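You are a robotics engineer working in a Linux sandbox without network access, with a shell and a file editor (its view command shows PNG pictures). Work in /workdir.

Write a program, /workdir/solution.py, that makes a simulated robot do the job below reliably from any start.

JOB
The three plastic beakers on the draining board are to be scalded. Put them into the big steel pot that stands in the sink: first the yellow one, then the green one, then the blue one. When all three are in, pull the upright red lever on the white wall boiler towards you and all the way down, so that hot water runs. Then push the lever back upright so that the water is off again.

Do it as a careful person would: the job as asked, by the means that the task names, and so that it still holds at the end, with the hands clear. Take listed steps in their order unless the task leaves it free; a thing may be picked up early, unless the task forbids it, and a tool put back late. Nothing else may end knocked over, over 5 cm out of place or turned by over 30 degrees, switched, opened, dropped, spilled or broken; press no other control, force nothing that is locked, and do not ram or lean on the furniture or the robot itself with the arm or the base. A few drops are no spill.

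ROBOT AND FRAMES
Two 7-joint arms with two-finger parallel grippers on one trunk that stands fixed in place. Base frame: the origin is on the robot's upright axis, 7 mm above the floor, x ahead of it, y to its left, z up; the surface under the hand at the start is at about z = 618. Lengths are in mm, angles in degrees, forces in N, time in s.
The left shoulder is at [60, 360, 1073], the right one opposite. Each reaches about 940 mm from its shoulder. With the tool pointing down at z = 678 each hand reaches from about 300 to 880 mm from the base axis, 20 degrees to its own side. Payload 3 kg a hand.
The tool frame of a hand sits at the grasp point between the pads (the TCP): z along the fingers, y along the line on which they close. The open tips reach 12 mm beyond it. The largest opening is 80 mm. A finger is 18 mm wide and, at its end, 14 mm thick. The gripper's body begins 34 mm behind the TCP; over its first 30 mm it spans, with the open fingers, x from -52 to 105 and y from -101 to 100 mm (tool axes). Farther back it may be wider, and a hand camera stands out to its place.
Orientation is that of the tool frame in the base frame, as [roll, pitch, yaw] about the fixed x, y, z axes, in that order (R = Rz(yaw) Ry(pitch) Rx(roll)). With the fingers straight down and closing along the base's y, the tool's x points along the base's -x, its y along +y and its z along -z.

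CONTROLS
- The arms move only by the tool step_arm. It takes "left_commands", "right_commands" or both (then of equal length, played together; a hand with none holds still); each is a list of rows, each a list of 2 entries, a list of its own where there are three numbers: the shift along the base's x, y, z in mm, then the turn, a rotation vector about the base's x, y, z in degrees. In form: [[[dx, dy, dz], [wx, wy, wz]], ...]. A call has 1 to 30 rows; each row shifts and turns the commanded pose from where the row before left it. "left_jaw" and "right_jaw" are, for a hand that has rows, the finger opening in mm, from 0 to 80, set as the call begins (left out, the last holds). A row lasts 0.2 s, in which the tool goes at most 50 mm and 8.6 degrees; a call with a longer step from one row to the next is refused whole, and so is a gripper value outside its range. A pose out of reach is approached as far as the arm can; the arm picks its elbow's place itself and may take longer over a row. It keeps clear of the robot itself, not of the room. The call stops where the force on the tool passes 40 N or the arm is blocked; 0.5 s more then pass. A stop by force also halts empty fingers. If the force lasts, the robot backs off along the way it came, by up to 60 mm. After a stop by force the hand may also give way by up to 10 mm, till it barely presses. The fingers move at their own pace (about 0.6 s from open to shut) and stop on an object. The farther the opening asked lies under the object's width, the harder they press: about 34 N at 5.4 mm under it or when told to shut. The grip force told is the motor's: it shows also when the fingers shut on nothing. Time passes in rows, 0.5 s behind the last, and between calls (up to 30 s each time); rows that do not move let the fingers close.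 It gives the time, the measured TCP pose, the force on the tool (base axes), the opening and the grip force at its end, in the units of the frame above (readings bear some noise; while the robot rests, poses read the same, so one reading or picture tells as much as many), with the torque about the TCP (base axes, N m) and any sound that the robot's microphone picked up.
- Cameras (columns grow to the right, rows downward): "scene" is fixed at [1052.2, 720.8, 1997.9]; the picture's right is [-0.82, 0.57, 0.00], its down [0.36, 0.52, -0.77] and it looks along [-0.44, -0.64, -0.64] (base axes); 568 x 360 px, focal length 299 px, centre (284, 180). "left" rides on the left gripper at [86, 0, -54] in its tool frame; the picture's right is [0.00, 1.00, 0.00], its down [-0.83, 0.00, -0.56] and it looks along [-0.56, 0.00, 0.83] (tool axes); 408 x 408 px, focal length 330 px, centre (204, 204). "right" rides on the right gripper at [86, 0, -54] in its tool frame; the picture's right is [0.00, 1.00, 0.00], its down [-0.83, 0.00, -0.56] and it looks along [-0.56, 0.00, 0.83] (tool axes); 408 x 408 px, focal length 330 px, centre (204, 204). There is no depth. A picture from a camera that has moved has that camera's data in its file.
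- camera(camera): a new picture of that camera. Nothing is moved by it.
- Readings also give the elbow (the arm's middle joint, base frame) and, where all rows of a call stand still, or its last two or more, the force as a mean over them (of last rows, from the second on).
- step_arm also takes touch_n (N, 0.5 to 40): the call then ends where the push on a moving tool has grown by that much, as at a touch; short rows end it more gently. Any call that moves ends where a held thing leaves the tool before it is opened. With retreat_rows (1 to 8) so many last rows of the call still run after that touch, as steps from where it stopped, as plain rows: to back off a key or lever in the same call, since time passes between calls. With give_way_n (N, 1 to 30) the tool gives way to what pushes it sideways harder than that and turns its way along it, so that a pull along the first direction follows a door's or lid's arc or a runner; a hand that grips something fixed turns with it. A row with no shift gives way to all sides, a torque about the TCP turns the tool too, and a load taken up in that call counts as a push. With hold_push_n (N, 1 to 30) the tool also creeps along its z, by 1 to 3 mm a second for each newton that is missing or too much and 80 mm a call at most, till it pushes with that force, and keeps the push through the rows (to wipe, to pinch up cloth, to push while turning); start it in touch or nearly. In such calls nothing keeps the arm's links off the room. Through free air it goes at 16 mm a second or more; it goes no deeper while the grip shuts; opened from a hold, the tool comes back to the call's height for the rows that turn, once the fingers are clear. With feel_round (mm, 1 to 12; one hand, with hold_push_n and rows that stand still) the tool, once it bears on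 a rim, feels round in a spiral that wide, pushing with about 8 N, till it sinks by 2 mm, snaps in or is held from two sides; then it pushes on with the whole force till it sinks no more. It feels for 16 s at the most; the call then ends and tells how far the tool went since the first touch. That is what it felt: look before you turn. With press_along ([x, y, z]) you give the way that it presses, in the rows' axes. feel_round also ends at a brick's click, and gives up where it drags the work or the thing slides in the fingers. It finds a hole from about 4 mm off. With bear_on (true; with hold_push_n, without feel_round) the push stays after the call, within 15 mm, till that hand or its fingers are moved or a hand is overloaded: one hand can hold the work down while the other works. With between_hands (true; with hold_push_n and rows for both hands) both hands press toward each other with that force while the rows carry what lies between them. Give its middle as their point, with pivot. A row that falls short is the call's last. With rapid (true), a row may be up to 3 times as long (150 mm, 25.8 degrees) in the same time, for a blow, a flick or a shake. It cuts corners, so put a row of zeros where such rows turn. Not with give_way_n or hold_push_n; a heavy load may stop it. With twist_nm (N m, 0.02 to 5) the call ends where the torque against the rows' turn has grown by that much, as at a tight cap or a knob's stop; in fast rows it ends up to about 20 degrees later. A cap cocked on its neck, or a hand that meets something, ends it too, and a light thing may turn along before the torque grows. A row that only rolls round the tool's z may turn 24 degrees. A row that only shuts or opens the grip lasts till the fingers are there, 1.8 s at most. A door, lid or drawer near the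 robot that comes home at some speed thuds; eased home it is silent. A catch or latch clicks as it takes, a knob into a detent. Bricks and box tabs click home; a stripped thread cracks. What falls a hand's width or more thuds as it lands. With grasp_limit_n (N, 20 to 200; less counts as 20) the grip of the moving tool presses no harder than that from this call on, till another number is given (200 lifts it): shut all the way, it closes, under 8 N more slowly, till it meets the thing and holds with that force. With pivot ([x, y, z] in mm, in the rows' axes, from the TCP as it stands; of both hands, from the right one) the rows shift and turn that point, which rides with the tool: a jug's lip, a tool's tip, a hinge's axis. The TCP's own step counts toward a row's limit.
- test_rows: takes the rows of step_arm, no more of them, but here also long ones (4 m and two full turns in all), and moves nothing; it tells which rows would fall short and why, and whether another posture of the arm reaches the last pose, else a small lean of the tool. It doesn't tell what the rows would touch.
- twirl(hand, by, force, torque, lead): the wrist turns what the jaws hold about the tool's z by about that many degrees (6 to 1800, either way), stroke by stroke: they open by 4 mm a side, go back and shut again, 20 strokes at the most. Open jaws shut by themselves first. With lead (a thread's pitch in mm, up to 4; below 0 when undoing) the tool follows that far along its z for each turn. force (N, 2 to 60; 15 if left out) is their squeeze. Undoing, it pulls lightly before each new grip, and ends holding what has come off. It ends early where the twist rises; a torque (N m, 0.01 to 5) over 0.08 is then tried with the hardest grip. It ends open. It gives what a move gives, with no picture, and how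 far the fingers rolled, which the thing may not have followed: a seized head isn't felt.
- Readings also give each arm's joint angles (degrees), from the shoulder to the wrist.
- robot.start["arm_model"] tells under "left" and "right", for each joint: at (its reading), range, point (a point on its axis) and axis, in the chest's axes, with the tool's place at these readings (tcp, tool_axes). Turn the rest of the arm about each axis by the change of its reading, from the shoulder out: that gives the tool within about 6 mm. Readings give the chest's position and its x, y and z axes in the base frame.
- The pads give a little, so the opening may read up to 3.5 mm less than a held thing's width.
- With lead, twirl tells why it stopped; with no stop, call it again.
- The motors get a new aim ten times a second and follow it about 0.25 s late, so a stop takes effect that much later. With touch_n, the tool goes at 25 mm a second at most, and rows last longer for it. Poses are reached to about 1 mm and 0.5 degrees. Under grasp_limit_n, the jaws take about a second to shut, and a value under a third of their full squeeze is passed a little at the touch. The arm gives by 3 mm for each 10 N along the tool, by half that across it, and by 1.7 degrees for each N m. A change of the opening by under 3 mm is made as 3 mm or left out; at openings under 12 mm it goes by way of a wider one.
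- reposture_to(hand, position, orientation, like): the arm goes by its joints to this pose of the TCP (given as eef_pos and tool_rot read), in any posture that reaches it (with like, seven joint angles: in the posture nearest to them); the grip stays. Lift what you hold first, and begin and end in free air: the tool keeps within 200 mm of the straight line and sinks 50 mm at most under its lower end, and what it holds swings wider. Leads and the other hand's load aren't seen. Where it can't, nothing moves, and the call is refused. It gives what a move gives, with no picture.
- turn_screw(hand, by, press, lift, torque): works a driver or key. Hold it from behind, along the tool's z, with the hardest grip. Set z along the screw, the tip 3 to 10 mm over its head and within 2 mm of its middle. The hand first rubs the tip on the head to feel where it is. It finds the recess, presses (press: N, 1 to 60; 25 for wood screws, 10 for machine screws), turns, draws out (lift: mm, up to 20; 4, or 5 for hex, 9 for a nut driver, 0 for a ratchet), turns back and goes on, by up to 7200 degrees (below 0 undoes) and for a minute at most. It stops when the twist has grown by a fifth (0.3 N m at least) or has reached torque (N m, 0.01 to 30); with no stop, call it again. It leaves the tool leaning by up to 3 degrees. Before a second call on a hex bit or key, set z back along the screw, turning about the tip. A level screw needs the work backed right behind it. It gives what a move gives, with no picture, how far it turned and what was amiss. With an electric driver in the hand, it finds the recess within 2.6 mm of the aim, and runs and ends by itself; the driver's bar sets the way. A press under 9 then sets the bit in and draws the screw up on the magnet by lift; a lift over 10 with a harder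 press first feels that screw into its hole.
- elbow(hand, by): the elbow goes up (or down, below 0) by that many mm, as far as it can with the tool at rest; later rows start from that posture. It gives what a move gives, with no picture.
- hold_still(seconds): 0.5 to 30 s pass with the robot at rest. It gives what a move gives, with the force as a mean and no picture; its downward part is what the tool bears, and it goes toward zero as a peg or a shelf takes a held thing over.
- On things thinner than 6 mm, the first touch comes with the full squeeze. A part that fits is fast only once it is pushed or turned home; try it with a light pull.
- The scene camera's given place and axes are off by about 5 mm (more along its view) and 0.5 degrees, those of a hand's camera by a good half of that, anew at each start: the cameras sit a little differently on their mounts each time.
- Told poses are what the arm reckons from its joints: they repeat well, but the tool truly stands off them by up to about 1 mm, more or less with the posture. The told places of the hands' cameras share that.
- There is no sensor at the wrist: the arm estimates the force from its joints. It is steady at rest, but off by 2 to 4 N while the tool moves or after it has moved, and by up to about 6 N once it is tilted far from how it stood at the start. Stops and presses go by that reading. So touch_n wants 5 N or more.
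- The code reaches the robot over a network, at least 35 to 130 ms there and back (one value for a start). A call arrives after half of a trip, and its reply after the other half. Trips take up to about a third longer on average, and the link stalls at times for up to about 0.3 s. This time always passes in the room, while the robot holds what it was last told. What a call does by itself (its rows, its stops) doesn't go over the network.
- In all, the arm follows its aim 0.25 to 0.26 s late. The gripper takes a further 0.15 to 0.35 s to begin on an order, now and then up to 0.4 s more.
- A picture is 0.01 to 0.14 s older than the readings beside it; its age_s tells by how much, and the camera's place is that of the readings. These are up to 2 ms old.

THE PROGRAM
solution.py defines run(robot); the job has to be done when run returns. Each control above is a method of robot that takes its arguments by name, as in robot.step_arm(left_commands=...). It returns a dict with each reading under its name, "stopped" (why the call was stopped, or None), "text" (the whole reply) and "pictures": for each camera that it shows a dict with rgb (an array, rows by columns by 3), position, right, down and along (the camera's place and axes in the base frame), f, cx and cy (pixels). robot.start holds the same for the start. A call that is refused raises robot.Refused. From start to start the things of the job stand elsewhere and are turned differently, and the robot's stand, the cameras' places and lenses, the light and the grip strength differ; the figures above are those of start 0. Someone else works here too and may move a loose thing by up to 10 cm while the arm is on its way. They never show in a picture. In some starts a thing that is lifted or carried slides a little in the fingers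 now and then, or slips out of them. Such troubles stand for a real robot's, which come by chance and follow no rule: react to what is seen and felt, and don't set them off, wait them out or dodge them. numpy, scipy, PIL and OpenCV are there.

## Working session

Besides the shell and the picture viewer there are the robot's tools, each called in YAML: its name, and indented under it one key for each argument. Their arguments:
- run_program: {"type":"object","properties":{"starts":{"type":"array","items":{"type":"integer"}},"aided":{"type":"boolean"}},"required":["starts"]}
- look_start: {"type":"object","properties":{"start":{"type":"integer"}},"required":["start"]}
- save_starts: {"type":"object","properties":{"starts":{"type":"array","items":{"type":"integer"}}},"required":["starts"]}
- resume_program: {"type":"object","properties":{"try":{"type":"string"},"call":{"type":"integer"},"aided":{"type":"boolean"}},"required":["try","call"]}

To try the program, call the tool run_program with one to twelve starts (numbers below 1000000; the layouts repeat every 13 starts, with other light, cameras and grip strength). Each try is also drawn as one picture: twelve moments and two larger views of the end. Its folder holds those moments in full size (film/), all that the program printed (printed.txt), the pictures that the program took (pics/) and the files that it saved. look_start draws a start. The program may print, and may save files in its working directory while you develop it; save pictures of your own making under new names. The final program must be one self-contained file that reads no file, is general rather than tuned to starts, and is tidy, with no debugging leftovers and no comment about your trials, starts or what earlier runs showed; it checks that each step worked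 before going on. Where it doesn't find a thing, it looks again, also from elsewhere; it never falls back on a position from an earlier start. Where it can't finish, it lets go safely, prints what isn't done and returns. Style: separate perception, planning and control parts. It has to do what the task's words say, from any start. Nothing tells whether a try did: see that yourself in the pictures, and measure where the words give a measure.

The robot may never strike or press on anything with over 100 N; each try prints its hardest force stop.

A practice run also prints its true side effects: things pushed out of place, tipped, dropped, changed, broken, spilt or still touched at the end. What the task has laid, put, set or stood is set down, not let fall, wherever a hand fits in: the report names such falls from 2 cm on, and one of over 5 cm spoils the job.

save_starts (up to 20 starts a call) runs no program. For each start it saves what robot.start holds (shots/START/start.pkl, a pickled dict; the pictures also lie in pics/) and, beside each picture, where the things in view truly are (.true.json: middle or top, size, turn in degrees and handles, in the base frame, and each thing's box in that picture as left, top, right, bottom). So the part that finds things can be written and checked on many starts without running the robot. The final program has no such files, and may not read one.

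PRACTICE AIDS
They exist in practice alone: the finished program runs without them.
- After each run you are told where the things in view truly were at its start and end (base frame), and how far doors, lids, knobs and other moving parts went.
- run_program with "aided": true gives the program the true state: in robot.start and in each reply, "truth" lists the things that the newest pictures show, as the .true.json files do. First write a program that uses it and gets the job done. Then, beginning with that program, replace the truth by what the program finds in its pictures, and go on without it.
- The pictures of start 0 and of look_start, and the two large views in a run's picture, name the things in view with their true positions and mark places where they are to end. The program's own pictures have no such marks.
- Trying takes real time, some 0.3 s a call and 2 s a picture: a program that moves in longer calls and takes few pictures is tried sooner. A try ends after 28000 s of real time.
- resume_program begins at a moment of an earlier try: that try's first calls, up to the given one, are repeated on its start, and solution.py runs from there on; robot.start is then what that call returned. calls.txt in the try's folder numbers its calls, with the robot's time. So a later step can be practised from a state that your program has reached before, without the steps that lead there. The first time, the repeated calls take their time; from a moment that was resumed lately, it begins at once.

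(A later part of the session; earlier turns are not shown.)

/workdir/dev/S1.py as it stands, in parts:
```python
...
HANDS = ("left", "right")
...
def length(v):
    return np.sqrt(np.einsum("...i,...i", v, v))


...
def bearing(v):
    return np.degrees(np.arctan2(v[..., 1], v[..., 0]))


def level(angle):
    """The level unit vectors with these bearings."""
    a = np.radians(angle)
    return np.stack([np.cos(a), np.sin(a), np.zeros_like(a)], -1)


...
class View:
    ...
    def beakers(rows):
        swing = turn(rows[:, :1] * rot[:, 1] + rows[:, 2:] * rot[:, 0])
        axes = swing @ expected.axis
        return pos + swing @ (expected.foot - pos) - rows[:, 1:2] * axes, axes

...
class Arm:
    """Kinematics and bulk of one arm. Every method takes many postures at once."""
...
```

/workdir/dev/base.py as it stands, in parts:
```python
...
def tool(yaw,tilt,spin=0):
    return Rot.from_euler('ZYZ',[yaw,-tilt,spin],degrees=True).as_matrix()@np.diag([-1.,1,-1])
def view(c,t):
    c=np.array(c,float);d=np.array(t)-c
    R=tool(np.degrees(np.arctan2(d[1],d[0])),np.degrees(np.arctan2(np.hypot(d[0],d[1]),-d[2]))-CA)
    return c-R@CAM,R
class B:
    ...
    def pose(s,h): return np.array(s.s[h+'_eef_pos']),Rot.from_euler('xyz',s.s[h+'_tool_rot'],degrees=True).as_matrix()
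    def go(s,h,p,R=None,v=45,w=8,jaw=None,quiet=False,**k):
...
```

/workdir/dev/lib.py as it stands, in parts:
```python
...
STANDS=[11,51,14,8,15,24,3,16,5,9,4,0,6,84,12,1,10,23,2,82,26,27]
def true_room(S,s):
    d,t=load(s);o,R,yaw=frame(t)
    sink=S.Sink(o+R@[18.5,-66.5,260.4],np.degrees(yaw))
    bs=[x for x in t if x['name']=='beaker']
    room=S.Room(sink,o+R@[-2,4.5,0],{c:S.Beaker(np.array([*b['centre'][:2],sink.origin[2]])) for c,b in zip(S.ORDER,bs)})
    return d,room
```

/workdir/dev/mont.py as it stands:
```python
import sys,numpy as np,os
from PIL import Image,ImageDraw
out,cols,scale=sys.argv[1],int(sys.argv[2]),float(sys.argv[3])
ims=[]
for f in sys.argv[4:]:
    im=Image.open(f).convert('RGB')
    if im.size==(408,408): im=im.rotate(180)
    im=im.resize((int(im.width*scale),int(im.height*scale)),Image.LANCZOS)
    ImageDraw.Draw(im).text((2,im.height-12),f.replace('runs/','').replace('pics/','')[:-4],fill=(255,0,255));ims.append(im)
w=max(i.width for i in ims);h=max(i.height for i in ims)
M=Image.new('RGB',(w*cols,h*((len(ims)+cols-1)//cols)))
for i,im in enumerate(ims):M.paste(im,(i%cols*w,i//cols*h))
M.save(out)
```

View /workdir/pics/m.png

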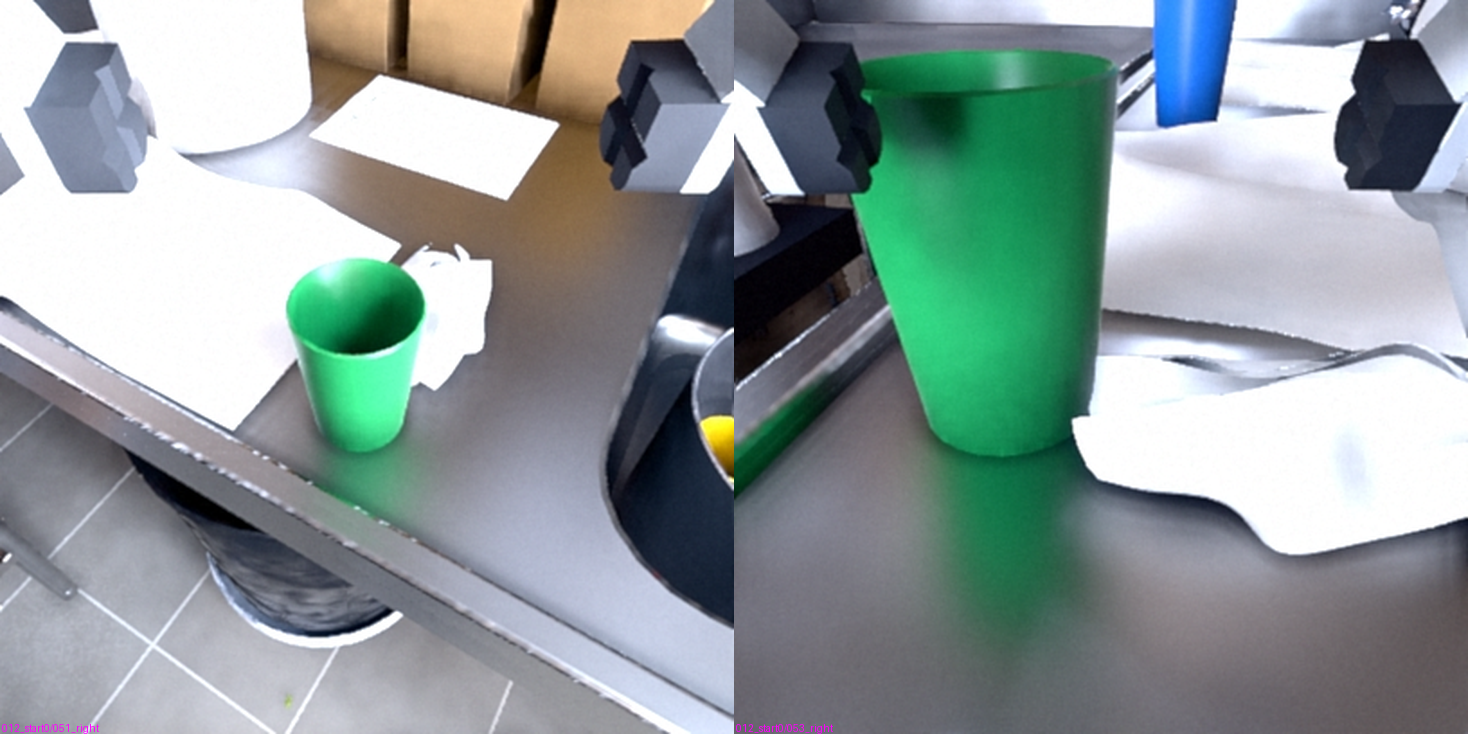

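```bash
cd /workdir && cp dev/base.py solution.py; cat >> solution.py <<'EOF'
def run(robot):
    b=B(robot)
    def tr(tag):
        robot.camera(camera='right');b.s=robot.hold_still(seconds=0.5)
        print(tag,b.s['right_eef_pos'],b.s['right_contact_force'],[x.get('own_corners',x['centre']) for x in b.s['truth'] if 'scrap' in x['name'] or (x['name']=='beaker' and abs(x['centre'][1])<100)])
    b.go('right',(650,-40,1100),tool(90,0),jaw=0,quiet=1)
    R=tool(180,0)
    b.go('right',(706,-40,1030),R,quiet=1)
    b.go('right',(706,-40,915),R,v=15,quiet=1)
    b.go('right',(706,-40,890),R,v=1.5,touch_n=5,quiet=1);tr('touch')
    b.go('right',b.pose('right')[0]+[0,0,-1],v=3,quiet=1)
    for k in range(3):
        b.go('right',b.pose('right')[0]+[8,0,0],v=3,quiet=1);tr('drag')
    b.go('right',b.pose('right')[0]+[0,0,160],v=15,quiet=1)
    b.go('right',*view((660,-190,1070),(625,-35,900)),quiet=1);tr('side')
EOF
```

```text
(no output)
```

resume_program:
  try: "009_start0"
  call: 39
  aided: true

```text
start 0: the program ran to its end; ended at 104 s after 20 calls; force stops 0; side effects: none; picture: runs/013_start0/film.png
truly, at the start (base frame, mm): beaker middle [612.0, -166.0, 939.0], turned -1.0 degrees; stock pot top [809.0, -373.0, 628.0], turned -1.0 degrees; beaker middle [594.0, -41.0, 939.0], turned -1.0 degrees; beaker middle [608.0, 387.0, 939.0], turned -73.0 degrees; boiler tap middle [790.0, -292.0, 1480.0], turned to 0.0 degrees (shut 0.0, open 60.0); pot sink mixer spout middle [981.0, -321.0, 1263.0], turned to -18.0 degrees (shut -80.0, open 80.0); wiper paper roll middle [861.0, 285.0, 991.0], turned -1.0 degrees
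truly, at the end (base frame, mm): beaker middle [616.0, -39.0, 939.0], turned 0.0 degrees; beaker middle [608.0, 387.0, 939.0], turned -73.0 degrees; boiler tap middle [790.0, -292.0, 1480.0], turned to 0.0 degrees (shut 0.0, open 60.0); paper scrap middle [707.0, -39.0, 893.0], its own corners [[775.0, -63.0, 907.0], [763.0, -9.0, 900.0], [641.0, -27.0, 900.0], [677.0, -61.0, 889.0]], 56% lying open; torn paper towel middle [649.0, 173.0, 896.0], its own corners [[542.0, 18.0, 896.0], [751.0, 12.0, 890.0], [756.0, 326.0, 917.0], [548.0, 334.0, 891.0]], 100% lying open; fitting leaflet middle [924.0, 64.0, 889.0], its own corners [[853.0, -39.0, 889.0], [995.0, -38.0, 889.0], [995.0, 167.0, 889.0], [853.0, 166.0, 890.0]], 100% lying open; pot sink hot tap middle [1015.0, -267.0, 1129.0], turned to 0.0 degrees (shut 0.0, open 120.0); carton flap middle [1070.0, -97.0, 1077.0], turned to 4.0 degrees (shut 0.0, open 170.0); small carton middle [1070.0, -66.0, 981.0], turned 0.0 degrees; carton flap middle [1070.0, -35.0, 1081.0], turned to 12.0 degrees (shut 0.0, open 170.0); wiper paper roll middle [861.0, 285.0, 991.0], turned -1.0 degrees; carton flap middle [1062.0, 45.0, 1078.0], turned to 16.0 degrees (shut 0.0, open 170.0)
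truly, parts that move: boiler tap turns from 0 (shut) to 60 (open) degrees: 0 at the start, 0 to 0 on the way, 0 at the end; pot sink mixer spout turns from -80 (shut) to 80 (open) degrees: -18 at the start, -18 to -18 on the way, -18 at the end; carton flap turns from 0 (shut) to 170 (open) degrees: 12 at the start, 12 to 12 on the way, 12 at the end; carton flap turns from 0 (shut) to 170 (open) degrees: 16 at the start, 16 to 16 on the way, 16 at the end; carton flap turns from 0 (shut) to 170 (open) degrees: 4 at the start, 4 to 4 on the way, 4 at the end; pot sink hot tap turns from 0 (shut) to 120 (open) degrees: 0 at the start, 0 to 0 on the way, 0 at the end; carton flap turns from 0 (shut) to 170 (open) degrees: 6 at the start, 6 to 6 on the way, 6 at the end; carton flap turns from 0 (shut) to 170 (open) degrees: 10 at the start, 10 to 10 on the way, 10 at the end
touch [706.5, -40.3, 902.3] [1.8, 0.7, 1.3] [[594.0, -41.0, 939.0], [[751.0, -58.0, 909.0], [740.0, -9.0, 897.0], [620.0, -30.0, 900.0], [654.0, -58.0, 889.0]]]
drag [713.9, -40.4, 901.9] [0.6, 1.2, 3.5] [[600.0, -40.0, 939.0], [[758.0, -58.0, 909.0], [747.0, -10.0, 895.0], [625.0, -28.0, 900.0], [657.0, -64.0, 889.0]]]
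drag [722.1, -40.7, 901.9] [-0.4, 0.6, 4.3] [[608.0, -39.0, 939.0], [[766.0, -59.0, 909.0], [755.0, -10.0, 896.0], [633.0, -27.0, 900.0], [665.0, -65.0, 889.0]]]
drag [730.2, -40.2, 902.2] [0.4, 0.6, 2.3] [[616.0, -39.0, 939.0], [[774.0, -59.0, 909.0], [763.0, -10.0, 896.0], [641.0, -27.0, 900.0], [675.0, -65.0, 889.0]]]
side [639.4, -99.4, 1030.3] [0.9, 1.2, 1.0] [[616.0, -39.0, 939.0], [[775.0, -63.0, 907.0], [763.0, -9.0, 900.0], [641.0, -27.0, 900.0], [677.0, -61.0, 889.0]]]
```

```bash
cd /workdir && python - <<'EOF'
import sys;sys.path.insert(0,'dev')
from lib import *
import S1 as S
from S1 import *
for s in STANDS:
    d,room=true_room(S,s);g=room.beakers['green'].foot;p=g+120*level(room.sink.heading)
    print(s,round(room.sink.heading),[(h,round(length((g-Arm(d,h).shoulder)[:2])),round(length((p-Arm(d,h).shoulder)[:2])),round(bearing(g-Arm(d,h).shoulder)-room.sink.heading)) for h in HANDS])
EOF
cp dev/base.py solution.py; cat >> solution.py <<'EOF'
def run(robot):
    b=B(robot)
    def tr(tag):
        robot.camera(camera='right');b.s=robot.hold_still(seconds=0.5)
        print(tag,b.s['right_eef_pos'],b.s['right_contact_force'],b.s['left_contact_force'],[x.get('own_corners',x['centre']) for x in b.s['truth'] if 'scrap' in x['name'] or (x['name']=='beaker' and abs(x['centre'][1])<100)])
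    R=tool(0,35)
    b.go('right',(560,-72,1050),R,jaw=36,quiet=1)
    b.go('right',(594,-72,979),R,v=10,quiet=1)
    b.go('right',(594,-72,979),R,jaw=0,quiet=1)
    L=tool(-90,30,-90)
    b.go('left',(650,150,1250),tool(-90,10),jaw=0,quiet=1)
    b.go('left',(722,0,1080),L,quiet=1)
    b.go('left',(722,-35,920),L,v=15)
    b.go('left',(722,-35,890),L,v=1.5,touch_n=6,quiet=1)
    b.go('left',b.pose('left')[0]+[0,0,-2],v=3,quiet=1);tr('pin')
    for k in range(4):
        b.go('right',b.pose('right')[0]+[-6,0,3],v=3,quiet=1);tr('drag')
    b.go('right',b.pose('right')[0]+[0,0,40],v=5,quiet=1);tr('up')
EOF
```

```text
11 -50 [('left', 824, 939, -18), ('right', 309, 407, 42)]
51 -43 [('left', 897, 1006, -26), ('right', 340, 453, 23)]
14 -41 [('left', 777, 895, -9), ('right', 505, 582, 55)]
8 -40 [('left', 850, 956, -30), ('right', 299, 411, 25)]
15 -39 [('left', 935, 1046, -23), ('right', 449, 560, 25)]
24 -5 [('left', 720, 818, -38), ('right', 573, 681, 29)]
3 -4 [('left', 508, 628, -1), ('right', 843, 913, 58)]
16 -4 [('left', 732, 835, -34), ('right', 634, 741, 29)]
5 -3 [('left', 705, 806, -36), ('right', 614, 720, 30)]
9 -3 [('left', 643, 749, -30), ('right', 652, 750, 38)]
4 -2 [('left', 623, 726, -34), ('right', 619, 719, 37)]
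0 -1 [('left', 668, 768, -36), ('right', 622, 727, 32)]
6 0 [('left', 517, 632, -18), ('right', 741, 825, 49)]
84 0 [('left', 694, 799, -32), ('right', 690, 795, 31)]
12 2 [('left', 593, 694, -36), ('right', 627, 727, 36)]
1 4 [('left', 563, 670, -29), ('right', 697, 794, 39)]
10 4 [('left', 672, 768, -40), ('right', 642, 751, 27)]
23 4 [('left', 712, 810, -37), ('right', 687, 797, 25)]
2 6 [('left', 667, 766, -37), ('right', 684, 793, 27)]
82 43 [('left', 482, 570, -47), ('right', 836, 954, 12)]
26 44 [('left', 447, 557, -26), ('right', 956, 1070, 19)]
27 49 [('left', 442, 534, -45), ('right', 871, 989, 11)]
```

resume_program:
  try: "009_start0"
  call: 39
  aided: true

```text
start 0: the program ran to its end; ended at 112 s after 25 calls; force stops 0; side effects: wiper tail is still touched; wiper scrap is still touched; picture: runs/014_start0/film.png
truly, at the start (base frame, mm): beaker middle [612.0, -166.0, 939.0], turned -1.0 degrees; stock pot top [809.0, -373.0, 628.0], turned -1.0 degrees; beaker middle [594.0, -41.0, 939.0], turned -1.0 degrees; beaker middle [608.0, 387.0, 939.0], turned -73.0 degrees; boiler tap middle [790.0, -292.0, 1480.0], turned to 0.0 degrees (shut 0.0, open 60.0); pot sink mixer spout middle [981.0, -321.0, 1263.0], turned to -18.0 degrees (shut -80.0, open 80.0); wiper paper roll middle [861.0, 285.0, 991.0], turned -1.0 degrees
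truly, at the end (base frame, mm): beaker middle [623.0, -84.0, 939.0], turned -8.0 degrees; beaker middle [608.0, 387.0, 939.0], turned -73.0 degrees; boiler tap middle [790.0, -292.0, 1480.0], turned to 0.0 degrees (shut 0.0, open 60.0); paper scrap middle [692.0, -54.0, 895.0], its own corners [[751.0, -56.0, 910.0], [735.0, -23.0, 896.0], [670.0, -66.0, 902.0], [688.0, -75.0, 890.0]], 34% lying open; torn paper towel middle [650.0, 173.0, 895.0], its own corners [[542.0, 18.0, 901.0], [752.0, 12.0, 890.0], [755.0, 326.0, 917.0], [547.0, 333.0, 891.0]], 100% lying open; fitting leaflet middle [924.0, 64.0, 889.0], its own corners [[853.0, -39.0, 889.0], [995.0, -38.0, 889.0], [995.0, 167.0, 889.0], [853.0, 166.0, 890.0]], 100% lying open; small carton middle [1070.0, -66.0, 981.0], turned 0.0 degrees; wiper paper roll middle [861.0, 285.0, 991.0], turned -1.0 degrees; small carton middle [1064.0, 77.0, 978.0], turned -4.0 degrees; carton flap middle [1062.0, 45.0, 1078.0], turned to 16.0 degrees (shut 0.0, open 170.0); carton flap middle [1070.0, -35.0, 1081.0], turned to 12.0 degrees (shut 0.0, open 170.0); carton flap middle [1070.0, -97.0, 1077.0], turned to 4.0 degrees (shut 0.0, open 170.0); stock pot middle [808.0, -369.0, 723.0], turned -1.0 degrees; carton flap middle [1066.0, 108.0, 1073.0], turned to 6.0 degrees (shut 0.0, open 170.0); small carton middle [1060.0, 227.0, 976.0], turned 3.0 degrees; pot sink hot tap middle [1015.0, -267.0, 1129.0], turned to 0.0 degrees (shut 0.0, open 120.0)
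truly, parts that move: boiler tap turns from 0 (shut) to 60 (open) degrees: 0 at the start, 0 to 0 on the way, 0 at the end; pot sink mixer spout turns from -80 (shut) to 80 (open) degrees: -18 at the start, -18 to -18 on the way, -18 at the end; carton flap turns from 0 (shut) to 170 (open) degrees: 16 at the start, 16 to 16 on the way, 16 at the end; carton flap turns from 0 (shut) to 170 (open) degrees: 12 at the start, 12 to 12 on the way, 12 at the end; carton flap turns from 0 (shut) to 170 (open) degrees: 6 at the start, 6 to 6 on the way, 6 at the end; carton flap turns from 0 (shut) to 170 (open) degrees: 4 at the start, 4 to 4 on the way, 4 at the end; carton flap turns from 0 (shut) to 170 (open) degrees: 10 at the start, 10 to 10 on the way, 10 at the end; pot sink hot tap turns from 0 (shut) to 120 (open) degrees: 0 at the start, 0 to 0 on the way, 0 at the end
94.8 left [722.7, -36.2, 919.6] [7.8, 46.7, 25.3, 81.7, 13.2, 42.6, -165.1] [-1.5, -1.1, 1.3] 0.0 26.1 None []
pin [593.4, -72.1, 980.7] [-1.1, 1.7, 1.9] [-1.6, -1.4, 4.9] [[597.0, -41.0, 939.0], [[749.0, -66.0, 909.0], [747.0, -16.0, 894.0], [623.0, -31.0, 899.0], [648.0, -56.0, 889.0]]]
drag [587.6, -71.9, 983.4] [0.2, 0.9, -0.6] [-1.6, -1.6, 5.2] [[591.0, -43.0, 941.0], [[747.0, -66.0, 910.0], [744.0, -20.0, 900.0], [622.0, -43.0, 905.0], [648.0, -53.0, 889.0]]]
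drag [582.4, -72.2, 986.1] [1.9, 1.5, -0.3] [-2.3, -1.6, 5.7] [[586.0, -44.0, 943.0], [[747.0, -64.0, 910.0], [742.0, -19.0, 902.0], [625.0, -55.0, 911.0], [648.0, -54.0, 889.0]]]
drag [576.4, -71.7, 989.6] [2.4, 1.1, -0.3] [-3.1, -1.7, 5.8] [[581.0, -44.0, 946.0], [[747.0, -65.0, 910.0], [740.0, -24.0, 896.0], [623.0, -52.0, 921.0], [648.0, -54.0, 889.0]]]
drag [570.2, -72.1, 992.7] [2.8, 0.6, -0.7] [-3.5, -1.8, 5.9] [[575.0, -44.0, 949.0], [[743.0, -61.0, 910.0], [732.0, -24.0, 893.0], [614.0, -34.0, 918.0], [646.0, -55.0, 889.0]]]
up [569.2, -72.2, 1023.4] [-1.1, 0.6, -0.3] [-0.7, -1.5, 2.3] [[623.0, -84.0, 939.0], [[751.0, -56.0, 910.0], [735.0, -23.0, 896.0], [670.0, -66.0, 902.0], [688.0, -75.0, 890.0]]]
```

```bash
cd /workdir && ls runs/012_start0/pics/*.png runs/014_start0/pics/*.png | tr '\n' ' '; python dev/mont.py pics/m.png 3 1.2 $(ls runs/012_start0/pics/*right.png | sed -n 3p) $(ls runs/014_start0/pics/*right.png | tail -2) runs/009_start0/pics/077_right.png runs/009_start0/pics/131_right.png $(ls runs/013_start0/pics/*right.png | sed -n 4p)
```

```text
runs/012_start0/pics/051_right.png runs/012_start0/pics/053_right.png runs/012_start0/pics/058_right.png runs/012_start0/pics/068_right.png runs/012_start0/pics/072_right.png runs/012_start0/pics/075_right.png runs/012_start0/pics/079_right.png runs/012_start0/pics/082_right.png runs/014_start0/pics/052_right.png runs/014_start0/pics/064_right.png runs/014_start0/pics/067_right.png runs/014_start0/pics/071_right.png runs/014_start0/pics/074_right.png runs/014_start0/pics/077_right.png runs/014_start0/pics/081_right.png 
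```

View /workdir/pics/m.png

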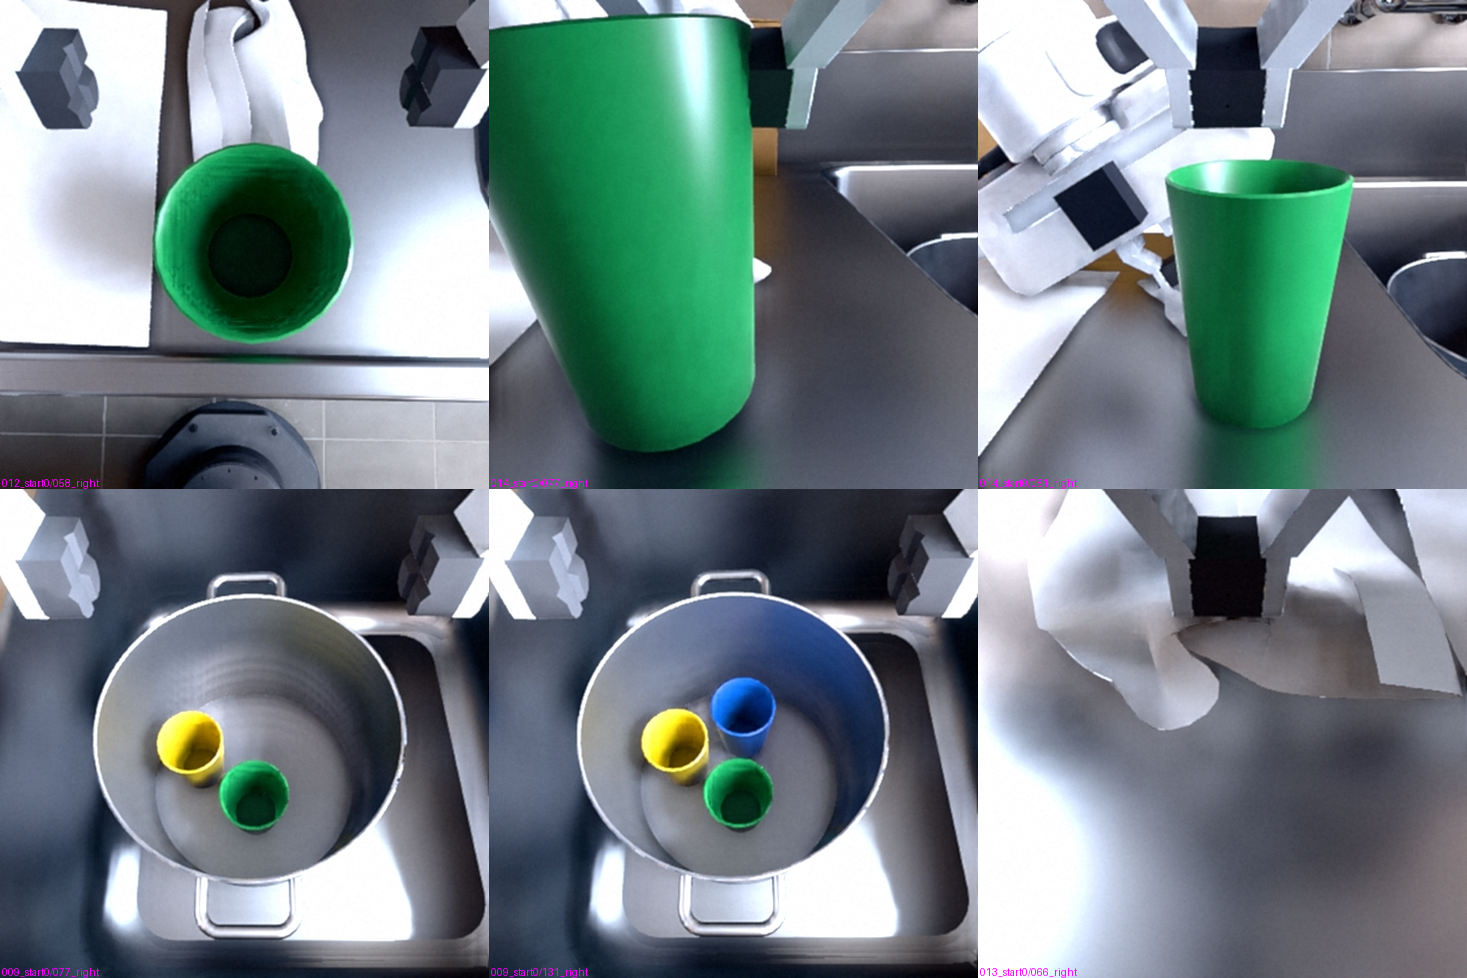

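```bash
cd /workdir && cp dev/base.py solution.py; cat >> solution.py <<'EOF'
def run(robot):
    b=B(robot)
    def tr(tag):
        robot.camera(camera='right');b.s=robot.hold_still(seconds=0.5)
        print(tag,b.s['right_eef_pos'],[(x['centre'],x.get('own_corners'),x.get('top_z')) for x in b.s['truth'] if 'scrap' in x['name'] or (x['name']=='beaker' and x['centre'][1]<-340)])
    robot.camera(camera='scene');tr('hover')
    for k in range(6):
        b.go('right',b.pose('right')[0]+[0,0,-50],v=15,quiet=1);tr('down')
EOF
```

```text
(no output)
```

resume_program:
  try: "009_start0"
  call: 49
  aided: true

```text
start 0: the program ran to its end; ended at 114 s after 21 calls; force stops 0; side effects: wiper scrap was pushed out of place; juice beaker is still touched; picture: runs/015_start0/film.png
truly, at the start (base frame, mm): beaker middle [612.0, -166.0, 939.0], turned -1.0 degrees; stock pot top [809.0, -373.0, 628.0], turned -1.0 degrees; beaker middle [594.0, -41.0, 939.0], turned -1.0 degrees; beaker middle [608.0, 387.0, 939.0], turned -73.0 degrees; boiler tap middle [790.0, -292.0, 1480.0], turned to 0.0 degrees (shut 0.0, open 60.0); pot sink mixer spout middle [981.0, -321.0, 1263.0], turned to -18.0 degrees (shut -80.0, open 80.0); wiper paper roll middle [861.0, 285.0, 991.0], turned -1.0 degrees
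truly, at the end (base frame, mm): beaker middle [826.0, -306.0, 676.0], turned -16.0 degrees; beaker middle [766.0, -375.0, 682.0], turned -36.0 degrees; beaker middle [608.0, 387.0, 939.0], turned -73.0 degrees; boiler tap middle [790.0, -292.0, 1480.0], turned to 0.0 degrees (shut 0.0, open 60.0); stock pot middle [808.0, -369.0, 723.0], turned -1.0 degrees
truly, parts that move: boiler tap turns from 0 (shut) to 60 (open) degrees: 0 at the start, 0 to 0 on the way, 0 at the end; pot sink mixer spout turns from -80 (shut) to 80 (open) degrees: -18 at the start, -18 to -18 on the way, -18 at the end; pot sink cold tap turns from 0 (shut) to 120 (open) degrees: 0 at the start, 0 to 0 on the way, 0 at the end; pot sink hot tap turns from 0 (shut) to 120 (open) degrees: 0 at the start, 0 to 0 on the way, 0 at the end; carton flap turns from 0 (shut) to 170 (open) degrees: 4 at the start, 4 to 4 on the way, 4 at the end; boiler stop valve turns from 0 (shut) to 90 (open) degrees: 90 at the start, 90 to 90 on the way, 90 at the end; carton flap turns from 0 (shut) to 170 (open) degrees: 12 at the start, 12 to 12 on the way, 12 at the end; carton flap turns from 0 (shut) to 170 (open) degrees: 4 at the start, 4 to 4 on the way, 4 at the end
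hover [797.8, -372.5, 1019.7] [([766.0, -375.0, 982.0], None, None), ([806.0, -396.0, 878.0], [[822.0, -417.0, 811.0], [842.0, -362.0, 836.0], [786.0, -347.0, 904.0], [755.0, -407.0, 907.0]], 943.0)]
down [798.1, -372.2, 970.2] [([766.0, -375.0, 933.0], None, None), ([806.0, -396.0, 829.0], [[822.0, -417.0, 761.0], [843.0, -362.0, 787.0], [786.0, -347.0, 855.0], [755.0, -407.0, 857.0]], 894.0)]
down [797.7, -372.7, 920.0] [([766.0, -375.0, 882.0], None, None), ([806.0, -396.0, 778.0], [[822.0, -417.0, 711.0], [842.0, -362.0, 736.0], [786.0, -347.0, 804.0], [755.0, -407.0, 807.0]], 843.0)]
down [797.5, -372.4, 870.0] [([766.0, -375.0, 833.0], None, None), ([806.0, -396.0, 729.0], [[822.0, -417.0, 661.0], [842.0, -362.0, 687.0], [786.0, -347.0, 755.0], [755.0, -407.0, 757.0]], 793.0)]
down [797.5, -372.7, 820.3] [([766.0, -375.0, 783.0], None, None), ([806.0, -396.0, 679.0], [[822.0, -417.0, 611.0], [842.0, -362.0, 637.0], [786.0, -347.0, 705.0], [755.0, -407.0, 707.0]], 743.0)]
down [797.2, -372.6, 770.2] [([766.0, -375.0, 733.0], None, None), ([805.0, -396.0, 628.0], [[822.0, -417.0, 561.0], [842.0, -362.0, 587.0], [785.0, -347.0, 655.0], [755.0, -407.0, 657.0]], 693.0)]
down [797.4, -372.7, 719.9] [([766.0, -375.0, 682.0], None, None), ([805.0, -396.0, 578.0], [[822.0, -417.0, 511.0], [842.0, -362.0, 536.0], [786.0, -347.0, 605.0], [755.0, -407.0, 607.0]], 643.0)]
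```

```bash
cd /workdir && cp dev/base.py solution.py; cat >> solution.py <<'EOF'
def run(robot):
    b=B(robot)
    def tr(tag):
        robot.camera(camera='left');b.s=robot.hold_still(seconds=0.5)
        print(tag,[(x['centre'],x.get('own_corners',[0,0,x.get('yaw')])[2:],x.get('top_z')) for x in b.s['truth'] if 'scrap' in x['name'] or (x['name']=='beaker' and abs(x['centre'][1])<140)])
    b.go('right',b.pose('right')[0],jaw=0,quiet=1);b.go('right',b.pose('right')[0],jaw=0,quiet=1)
    p,R=view((625,150,950),(625,-40,905))
    b.go('left',(540,260,1200),tool(-60,30),quiet=1)
    b.go('left',p+[0,30,0],R,quiet=1)
    p0,R0=b.pose('right');c=np.array([594,-41,888.])
    tr('start')
    def put(v,c=c,off=(0,0,0),n=4):
        global last
        for f in np.linspace(0,1,n+1)[1:]:
            Q=Rot.from_rotvec(last+(np.array(v)-last)*f,degrees=True).as_matrix()
            b.go('right',c+Q@(p0-c)+off,Q@R0,v=10,quiet=1)
        last=np.array(v,float)
    for a in (30,60,90,130,0):
        put((0,0,a),off=(0,0,1),n=2 if a else 6);tr(f'twist {a}')
    b.go('right',p0+[0,0,-3],v=2,quiet=1);tr('press')
    b.go('right',p0+[0,0,30],v=10,quiet=1);tr('lift')
    b.go('right',p0+[0,0,130],v=20,quiet=1);tr('lift')
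last=np.zeros(3)
EOF
```

```text
(no output)
```

resume_program:
  try: "009_start0"
  call: 43
  aided: true

```text
start 0: the program ran to its end; ended at 128 s after 39 calls; force stops 9, the hardest at 56 N; side effects: wiper scrap was pushed out of place; juice beaker is still touched; picture: runs/016_start0/film.png
truly, at the start (base frame, mm): beaker middle [612.0, -166.0, 939.0], turned -1.0 degrees; stock pot top [809.0, -373.0, 628.0], turned -1.0 degrees; beaker middle [594.0, -41.0, 939.0], turned -1.0 degrees; beaker middle [608.0, 387.0, 939.0], turned -73.0 degrees; boiler tap middle [790.0, -292.0, 1480.0], turned to 0.0 degrees (shut 0.0, open 60.0); pot sink mixer spout middle [981.0, -321.0, 1263.0], turned to -18.0 degrees (shut -80.0, open 80.0); wiper paper roll middle [861.0, 285.0, 991.0], turned -1.0 degrees
truly, at the end (base frame, mm): beaker middle [593.0, -42.0, 1069.0], turned -2.0 degrees; beaker middle [608.0, 387.0, 939.0], turned -73.0 degrees; boiler tap middle [790.0, -292.0, 1480.0], turned to 0.0 degrees (shut 0.0, open 60.0); paper scrap middle [628.0, -35.0, 958.0], its own corners [[606.0, -52.0, 893.0], [662.0, -60.0, 909.0], [648.0, -23.0, 1031.0], [639.0, -13.0, 963.0]], 20% lying open; torn paper towel middle [649.0, 173.0, 896.0], its own corners [[542.0, 18.0, 898.0], [751.0, 12.0, 890.0], [756.0, 326.0, 916.0], [548.0, 334.0, 891.0]], 100% lying open; wiper paper roll middle [861.0, 285.0, 991.0], turned -1.0 degrees; fitting leaflet middle [924.0, 64.0, 889.0], its own corners [[853.0, -39.0, 889.0], [995.0, -38.0, 889.0], [995.0, 167.0, 889.0], [853.0, 166.0, 890.0]], 100% lying open
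truly, parts that move: boiler tap turns from 0 (shut) to 60 (open) degrees: 0 at the start, 0 to 0 on the way, 0 at the end; pot sink mixer spout turns from -80 (shut) to 80 (open) degrees: -18 at the start, -18 to -18 on the way, -18 at the end
start [([593.0, -42.0, 939.0], [-2.0], None), ([684.0, -40.0, 901.0], [[619.0, -30.0, 899.0], [643.0, -56.0, 889.0]], 923.0)]
twist 30 [([597.0, -47.0, 940.0], [24.0], None), ([683.0, -41.0, 899.0], [[618.0, -26.0, 899.0], [641.0, -53.0, 889.0]], 920.0)]
twist 60 [([602.0, -57.0, 940.0], [37.0], None), ([685.0, -35.0, 899.0], [[617.0, -22.0, 902.0], [649.0, -52.0, 889.0]], 918.0)]
twist 90 [([608.0, -67.0, 941.0], [54.0], None), ([684.0, -33.0, 899.0], [[614.0, -31.0, 901.0], [656.0, -50.0, 889.0]], 918.0)]
twist 130 [([617.0, -76.0, 942.0], [75.0], None), ([679.0, -26.0, 900.0], [[609.0, -36.0, 904.0], [654.0, -44.0, 889.0]], 919.0)]
twist 0 [([593.0, -42.0, 939.0], [-1.0], None), ([682.0, -25.0, 899.0], [[616.0, -21.0, 897.0], [651.0, -32.0, 890.0]], 919.0)]
press [([593.0, -42.0, 939.0], [-1.0], None), ([682.0, -26.0, 899.0], [[615.0, -22.0, 897.0], [651.0, -32.0, 890.0]], 919.0)]
lift [([591.0, -42.0, 966.0], [-2.0], None), ([680.0, -32.0, 905.0], [[618.0, -5.0, 930.0], [655.0, -28.0, 891.0]], 934.0)]
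lift [([593.0, -42.0, 1069.0], [-2.0], None), ([628.0, -35.0, 958.0], [[648.0, -24.0, 1031.0], [639.0, -12.0, 962.0]], 1031.0)]
```

```bash
cd /workdir && python dev/mont.py pics/m.png 4 1.0 $(ls runs/016_start0/pics/*left.png | tail -8)
```

```text
(no output)
```

View /workdir/pics/m.png

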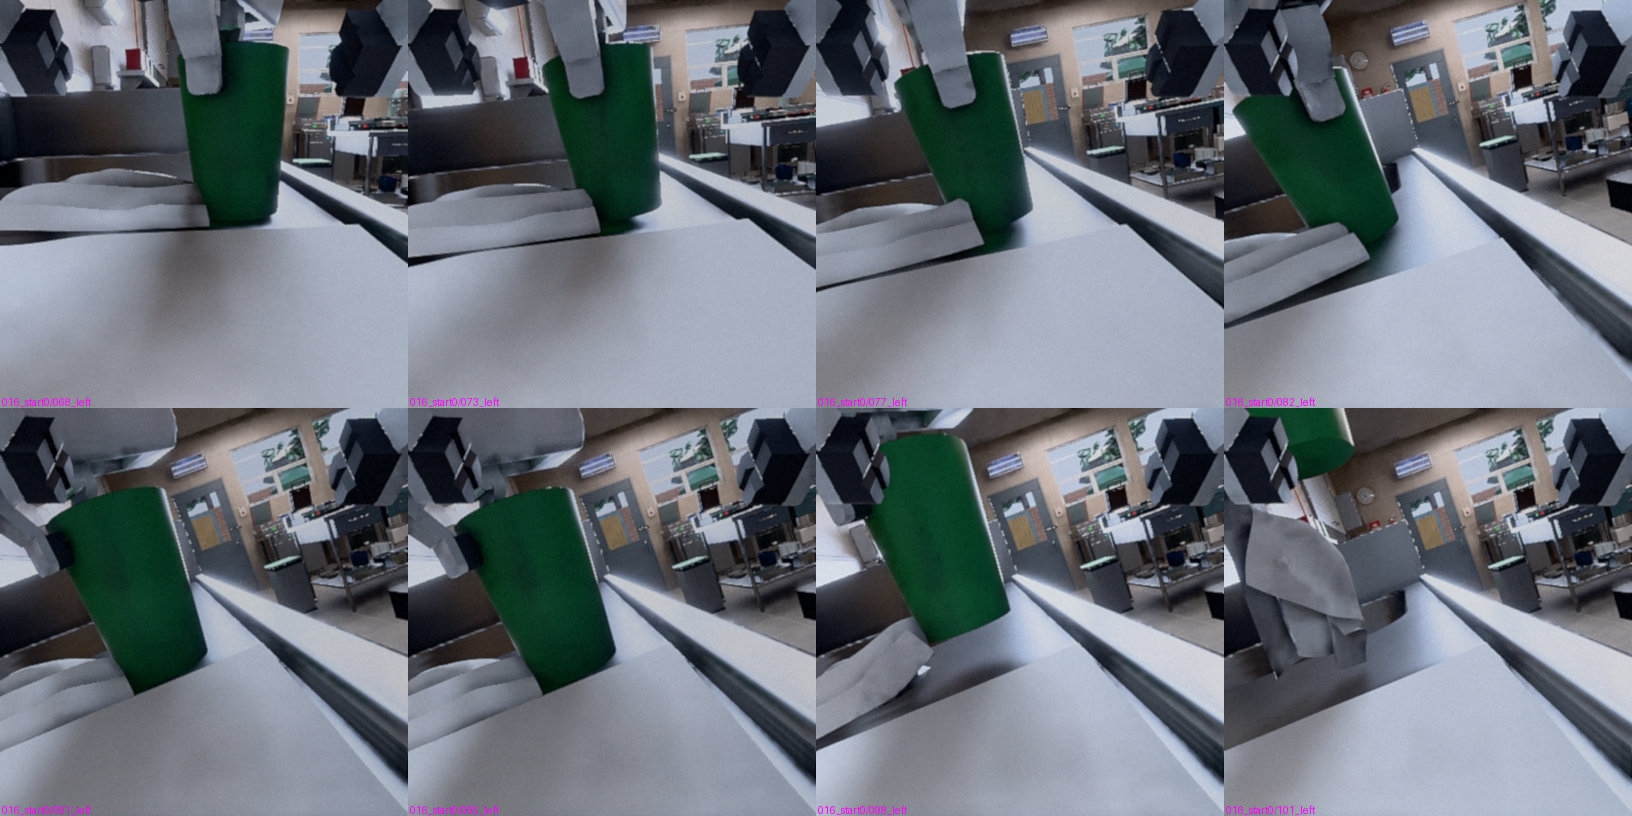

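```bash
cd /workdir && cp dev/base.py solution.py; cat >> solution.py <<'EOF'
def run(robot):
    b=B(robot)
    def tr(tag):
        robot.camera(camera='right');b.s=robot.hold_still(seconds=0.5)
        print(tag,b.s['right_eef_pos'][0],b.s['right_contact_force'],b.s['left_contact_force'],[(x['centre'],x.get('own_corners',[])[2:3]) for x in b.s['truth'] if 'scrap' in x['name'] or (x['name']=='beaker' and abs(x['centre'][1])<100)])
    R=tool(-90,0)
    b.go('right',(563,-41,1050),R,jaw=36,quiet=1)
    b.go('right',(563,-41,974),R,v=10,quiet=1)
    b.go('right',(563,-41,974),R,jaw=0,quiet=1)
    L=tool(-90,20,-90)
    b.go('left',(650,180,1250),tool(-90,10),jaw=0,quiet=1)
    b.go('left',(728,0,1080),L,quiet=1)
    b.go('left',(728,-35,920),L,v=15)
    b.go('left',(728,-35,890),L,v=1.5,touch_n=6,quiet=1)
    b.go('left',b.pose('left')[0]+[0,0,-6],v=3,quiet=1);tr('pin')
    for k in range(9):
        b.go('right',b.pose('right')[0]+[-7,0,4 if k<4 else 0],v=3,quiet=1);tr('drag')
EOF
```

```text
(no output)
```

resume_program:
  try: "009_start0"
  call: 39
  aided: true

```text
start 0: the program ran to its end; ended at 123 s after 37 calls; force stops 0; side effects: juice beaker is still touched; picture: runs/017_start0/film.png
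truly, at the start (base frame, mm): beaker middle [612.0, -166.0, 939.0], turned -1.0 degrees; stock pot top [809.0, -373.0, 628.0], turned -1.0 degrees; beaker middle [594.0, -41.0, 939.0], turned -1.0 degrees; beaker middle [608.0, 387.0, 939.0], turned -73.0 degrees; boiler tap middle [790.0, -292.0, 1480.0], turned to 0.0 degrees (shut 0.0, open 60.0); pot sink mixer spout middle [981.0, -321.0, 1263.0], turned to -18.0 degrees (shut -80.0, open 80.0); wiper paper roll middle [861.0, 285.0, 991.0], turned -1.0 degrees
truly, at the end (base frame, mm): beaker middle [564.0, -41.0, 939.0], turned -2.0 degrees; beaker middle [608.0, 387.0, 939.0], turned -73.0 degrees; boiler tap middle [790.0, -292.0, 1480.0], turned to 0.0 degrees (shut 0.0, open 60.0); paper scrap middle [659.0, -41.0, 897.0], its own corners [[726.0, -64.0, 897.0], [718.0, -13.0, 904.0], [590.0, -24.0, 901.0], [633.0, -56.0, 891.0]], 53% lying open; fitting leaflet middle [924.0, 64.0, 889.0], its own corners [[853.0, -39.0, 889.0], [995.0, -38.0, 889.0], [995.0, 167.0, 889.0], [853.0, 166.0, 890.0]], 100% lying open; torn paper towel middle [649.0, 173.0, 896.0], its own corners [[542.0, 18.0, 896.0], [751.0, 12.0, 890.0], [756.0, 326.0, 917.0], [548.0, 334.0, 891.0]], 100% lying open; small carton middle [1070.0, -66.0, 981.0], turned 0.0 degrees; wiper paper roll middle [861.0, 285.0, 991.0], turned -1.0 degrees; small carton middle [1064.0, 77.0, 978.0], turned -4.0 degrees; carton flap middle [1062.0, 45.0, 1078.0], turned to 16.0 degrees (shut 0.0, open 170.0); carton flap middle [1070.0, -35.0, 1081.0], turned to 12.0 degrees (shut 0.0, open 170.0); carton flap middle [1070.0, -97.0, 1077.0], turned to 4.0 degrees (shut 0.0, open 170.0); carton flap middle [1066.0, 108.0, 1073.0], turned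 to 6.0 degrees (shut 0.0, open 170.0); stock pot middle [808.0, -369.0, 723.0], turned -1.0 degrees; small carton middle [1060.0, 227.0, 976.0], turned 3.0 degrees; pot sink hot tap middle [1015.0, -267.0, 1129.0], turned to 0.0 degrees (shut 0.0, open 120.0)
truly, parts that move: boiler tap turns from 0 (shut) to 60 (open) degrees: 0 at the start, 0 to 0 on the way, 0 at the end; pot sink mixer spout turns from -80 (shut) to 80 (open) degrees: -18 at the start, -18 to -18 on the way, -18 at the end; carton flap turns from 0 (shut) to 170 (open) degrees: 16 at the start, 16 to 16 on the way, 16 at the end; carton flap turns from 0 (shut) to 170 (open) degrees: 12 at the start, 12 to 12 on the way, 12 at the end; carton flap turns from 0 (shut) to 170 (open) degrees: 6 at the start, 6 to 6 on the way, 6 at the end; carton flap turns from 0 (shut) to 170 (open) degrees: 4 at the start, 4 to 4 on the way, 4 at the end; carton flap turns from 0 (shut) to 170 (open) degrees: 10 at the start, 10 to 10 on the way, 10 at the end; pot sink hot tap turns from 0 (shut) to 120 (open) degrees: 0 at the start, 0 to 0 on the way, 0 at the end
97.0 left [727.7, -34.6, 919.3] [-13.9, 73.1, 71.2, 72.3, -54.3, 62.5, -131.1] [-0.6, -1.4, 1.6] 0.0 25.9 None []
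pin 563.6 [0.2, 1.8, 4.9] [-0.7, -0.6, 1.0] [([593.0, -41.0, 940.0], []), ([682.0, -40.0, 896.0], [[616.0, -24.0, 900.0]])]
drag 563.3 [1.0, 1.4, 4.3] [-0.8, -0.8, 1.1] [([593.0, -41.0, 940.0], []), ([682.0, -40.0, 896.0], [[616.0, -24.0, 899.0]])]
drag 563.3 [0.8, 1.5, 4.4] [-0.6, -0.6, 1.0] [([593.0, -41.0, 940.0], []), ([682.0, -40.0, 896.0], [[616.0, -24.0, 899.0]])]
drag 563.3 [0.8, 1.4, 4.4] [-0.8, -0.6, 1.1] [([593.0, -41.0, 940.0], []), ([682.0, -40.0, 896.0], [[616.0, -24.0, 899.0]])]
drag 563.3 [0.8, 1.5, 4.4] [-0.7, -0.5, 1.0] [([593.0, -41.0, 940.0], []), ([682.0, -40.0, 896.0], [[616.0, -24.0, 899.0]])]
drag 556.0 [1.3, 1.8, 4.5] [-0.6, -0.6, 1.0] [([586.0, -41.0, 940.0], []), ([676.0, -41.0, 896.0], [[609.0, -23.0, 900.0]])]
drag 550.2 [1.8, 1.5, 5.1] [-0.4, -0.5, 1.1] [([580.0, -41.0, 940.0], []), ([671.0, -41.0, 896.0], [[603.0, -23.0, 900.0]])]
drag 542.5 [0.4, 2.3, 4.8] [-0.5, -0.6, 1.0] [([572.0, -41.0, 940.0], []), ([664.0, -41.0, 896.0], [[596.0, -23.0, 900.0]])]
drag 537.2 [5.8, 3.1, 2.1] [-0.5, -0.6, 0.9] [([567.0, -41.0, 940.0], []), ([660.0, -41.0, 897.0], [[591.0, -24.0, 901.0]])]
drag 531.0 [6.4, 2.4, -1.1] [-0.4, -0.9, 0.9] [([564.0, -41.0, 939.0], []), ([659.0, -41.0, 897.0], [[590.0, -24.0, 901.0]])]
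```

```bash
cd /workdir && python dev/mont.py pics/m.png 5 0.75 $(ls runs/017_start0/pics/*right.png | tail -10)
```

```text
(no output)
```

View /workdir/pics/m.png

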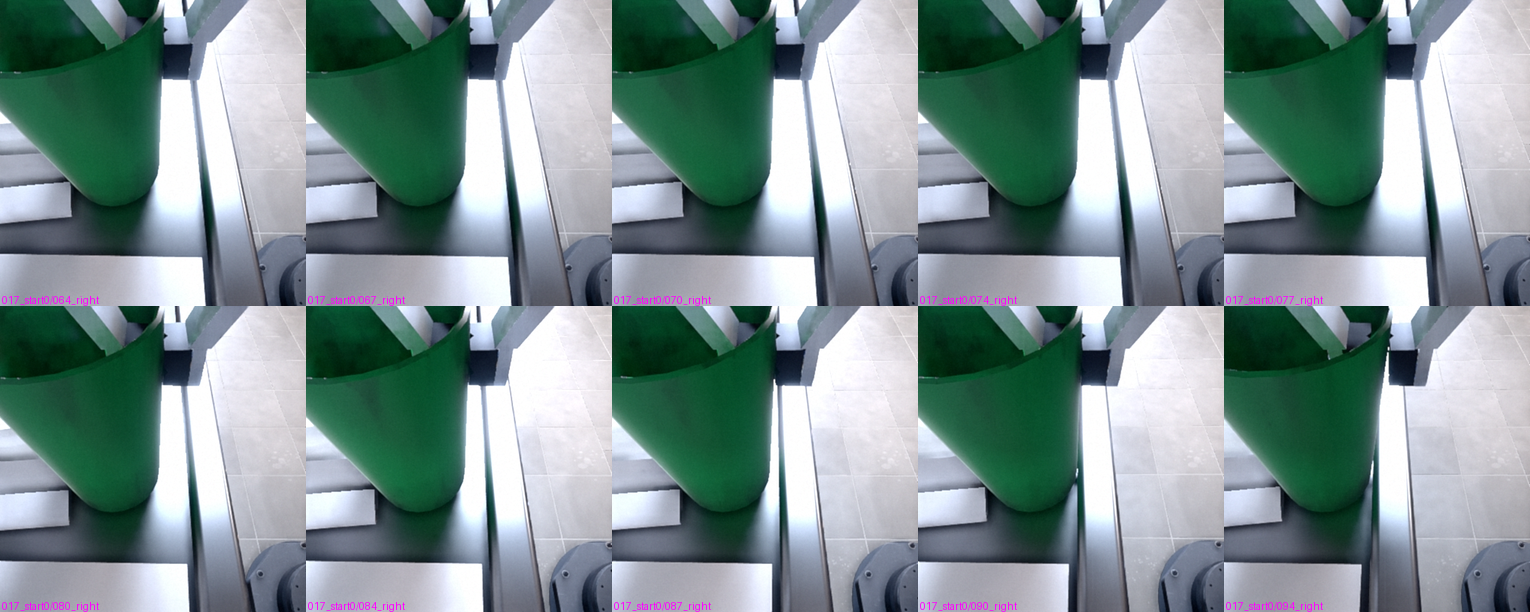

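```bash
cd /workdir && cp dev/base.py solution.py; cat >> solution.py <<'EOF'
def run(robot):
    b=B(robot)
    def tr(tag):
        if b.s['stopped'] or 'clear' in b.s['text'] or 'short' in b.s['text']: print(b.s['text'][:300])
        robot.camera(camera='right');b.s=robot.hold_still(seconds=0.5)
        print(tag,b.s['right_eef_pos'][0],b.s['right_contact_force'],b.s['left_contact_force'],[(x['centre'],x.get('own_corners',[])[2:3]) for x in b.s['truth'] if 'scrap' in x['name'] or (x['name']=='beaker' and abs(x['centre'][1])<100)])
    R=Rot.from_rotvec([0,-4.5,0],degrees=True).as_matrix()@tool(90,0)
    b.go('right',(558,-41,1050),R,jaw=36,quiet=1)
    b.s=robot.elbow(hand='right',by=200)
    b.go('right',(563,-41,974),R,v=10)
    b.go('right',(563,-41,974),R,jaw=0,quiet=1)
    L=tool(-90,20,-90)
    b.go('left',(650,180,1250),tool(-90,10),jaw=0,quiet=1)
    b.s=robot.elbow(hand='left',by=200)
    b.go('left',(728,0,1080),L,quiet=1)
    b.s=robot.elbow(hand='left',by=200)
    b.go('left',(728,-35,920),L,v=15)
    b.go('left',(728,-35,890),L,v=1.5,touch_n=6)
    print(b.s['text'][:300])
    b.go('left',b.pose('left')[0]+[0,0,-6],v=3,quiet=1);tr('pin')
    for k in range(8):
        b.go('right',b.pose('right')[0]+[-7,0,6 if k<4 else 0],v=3,quiet=1);tr('drag')
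EOF
```

```text
(no output)
```

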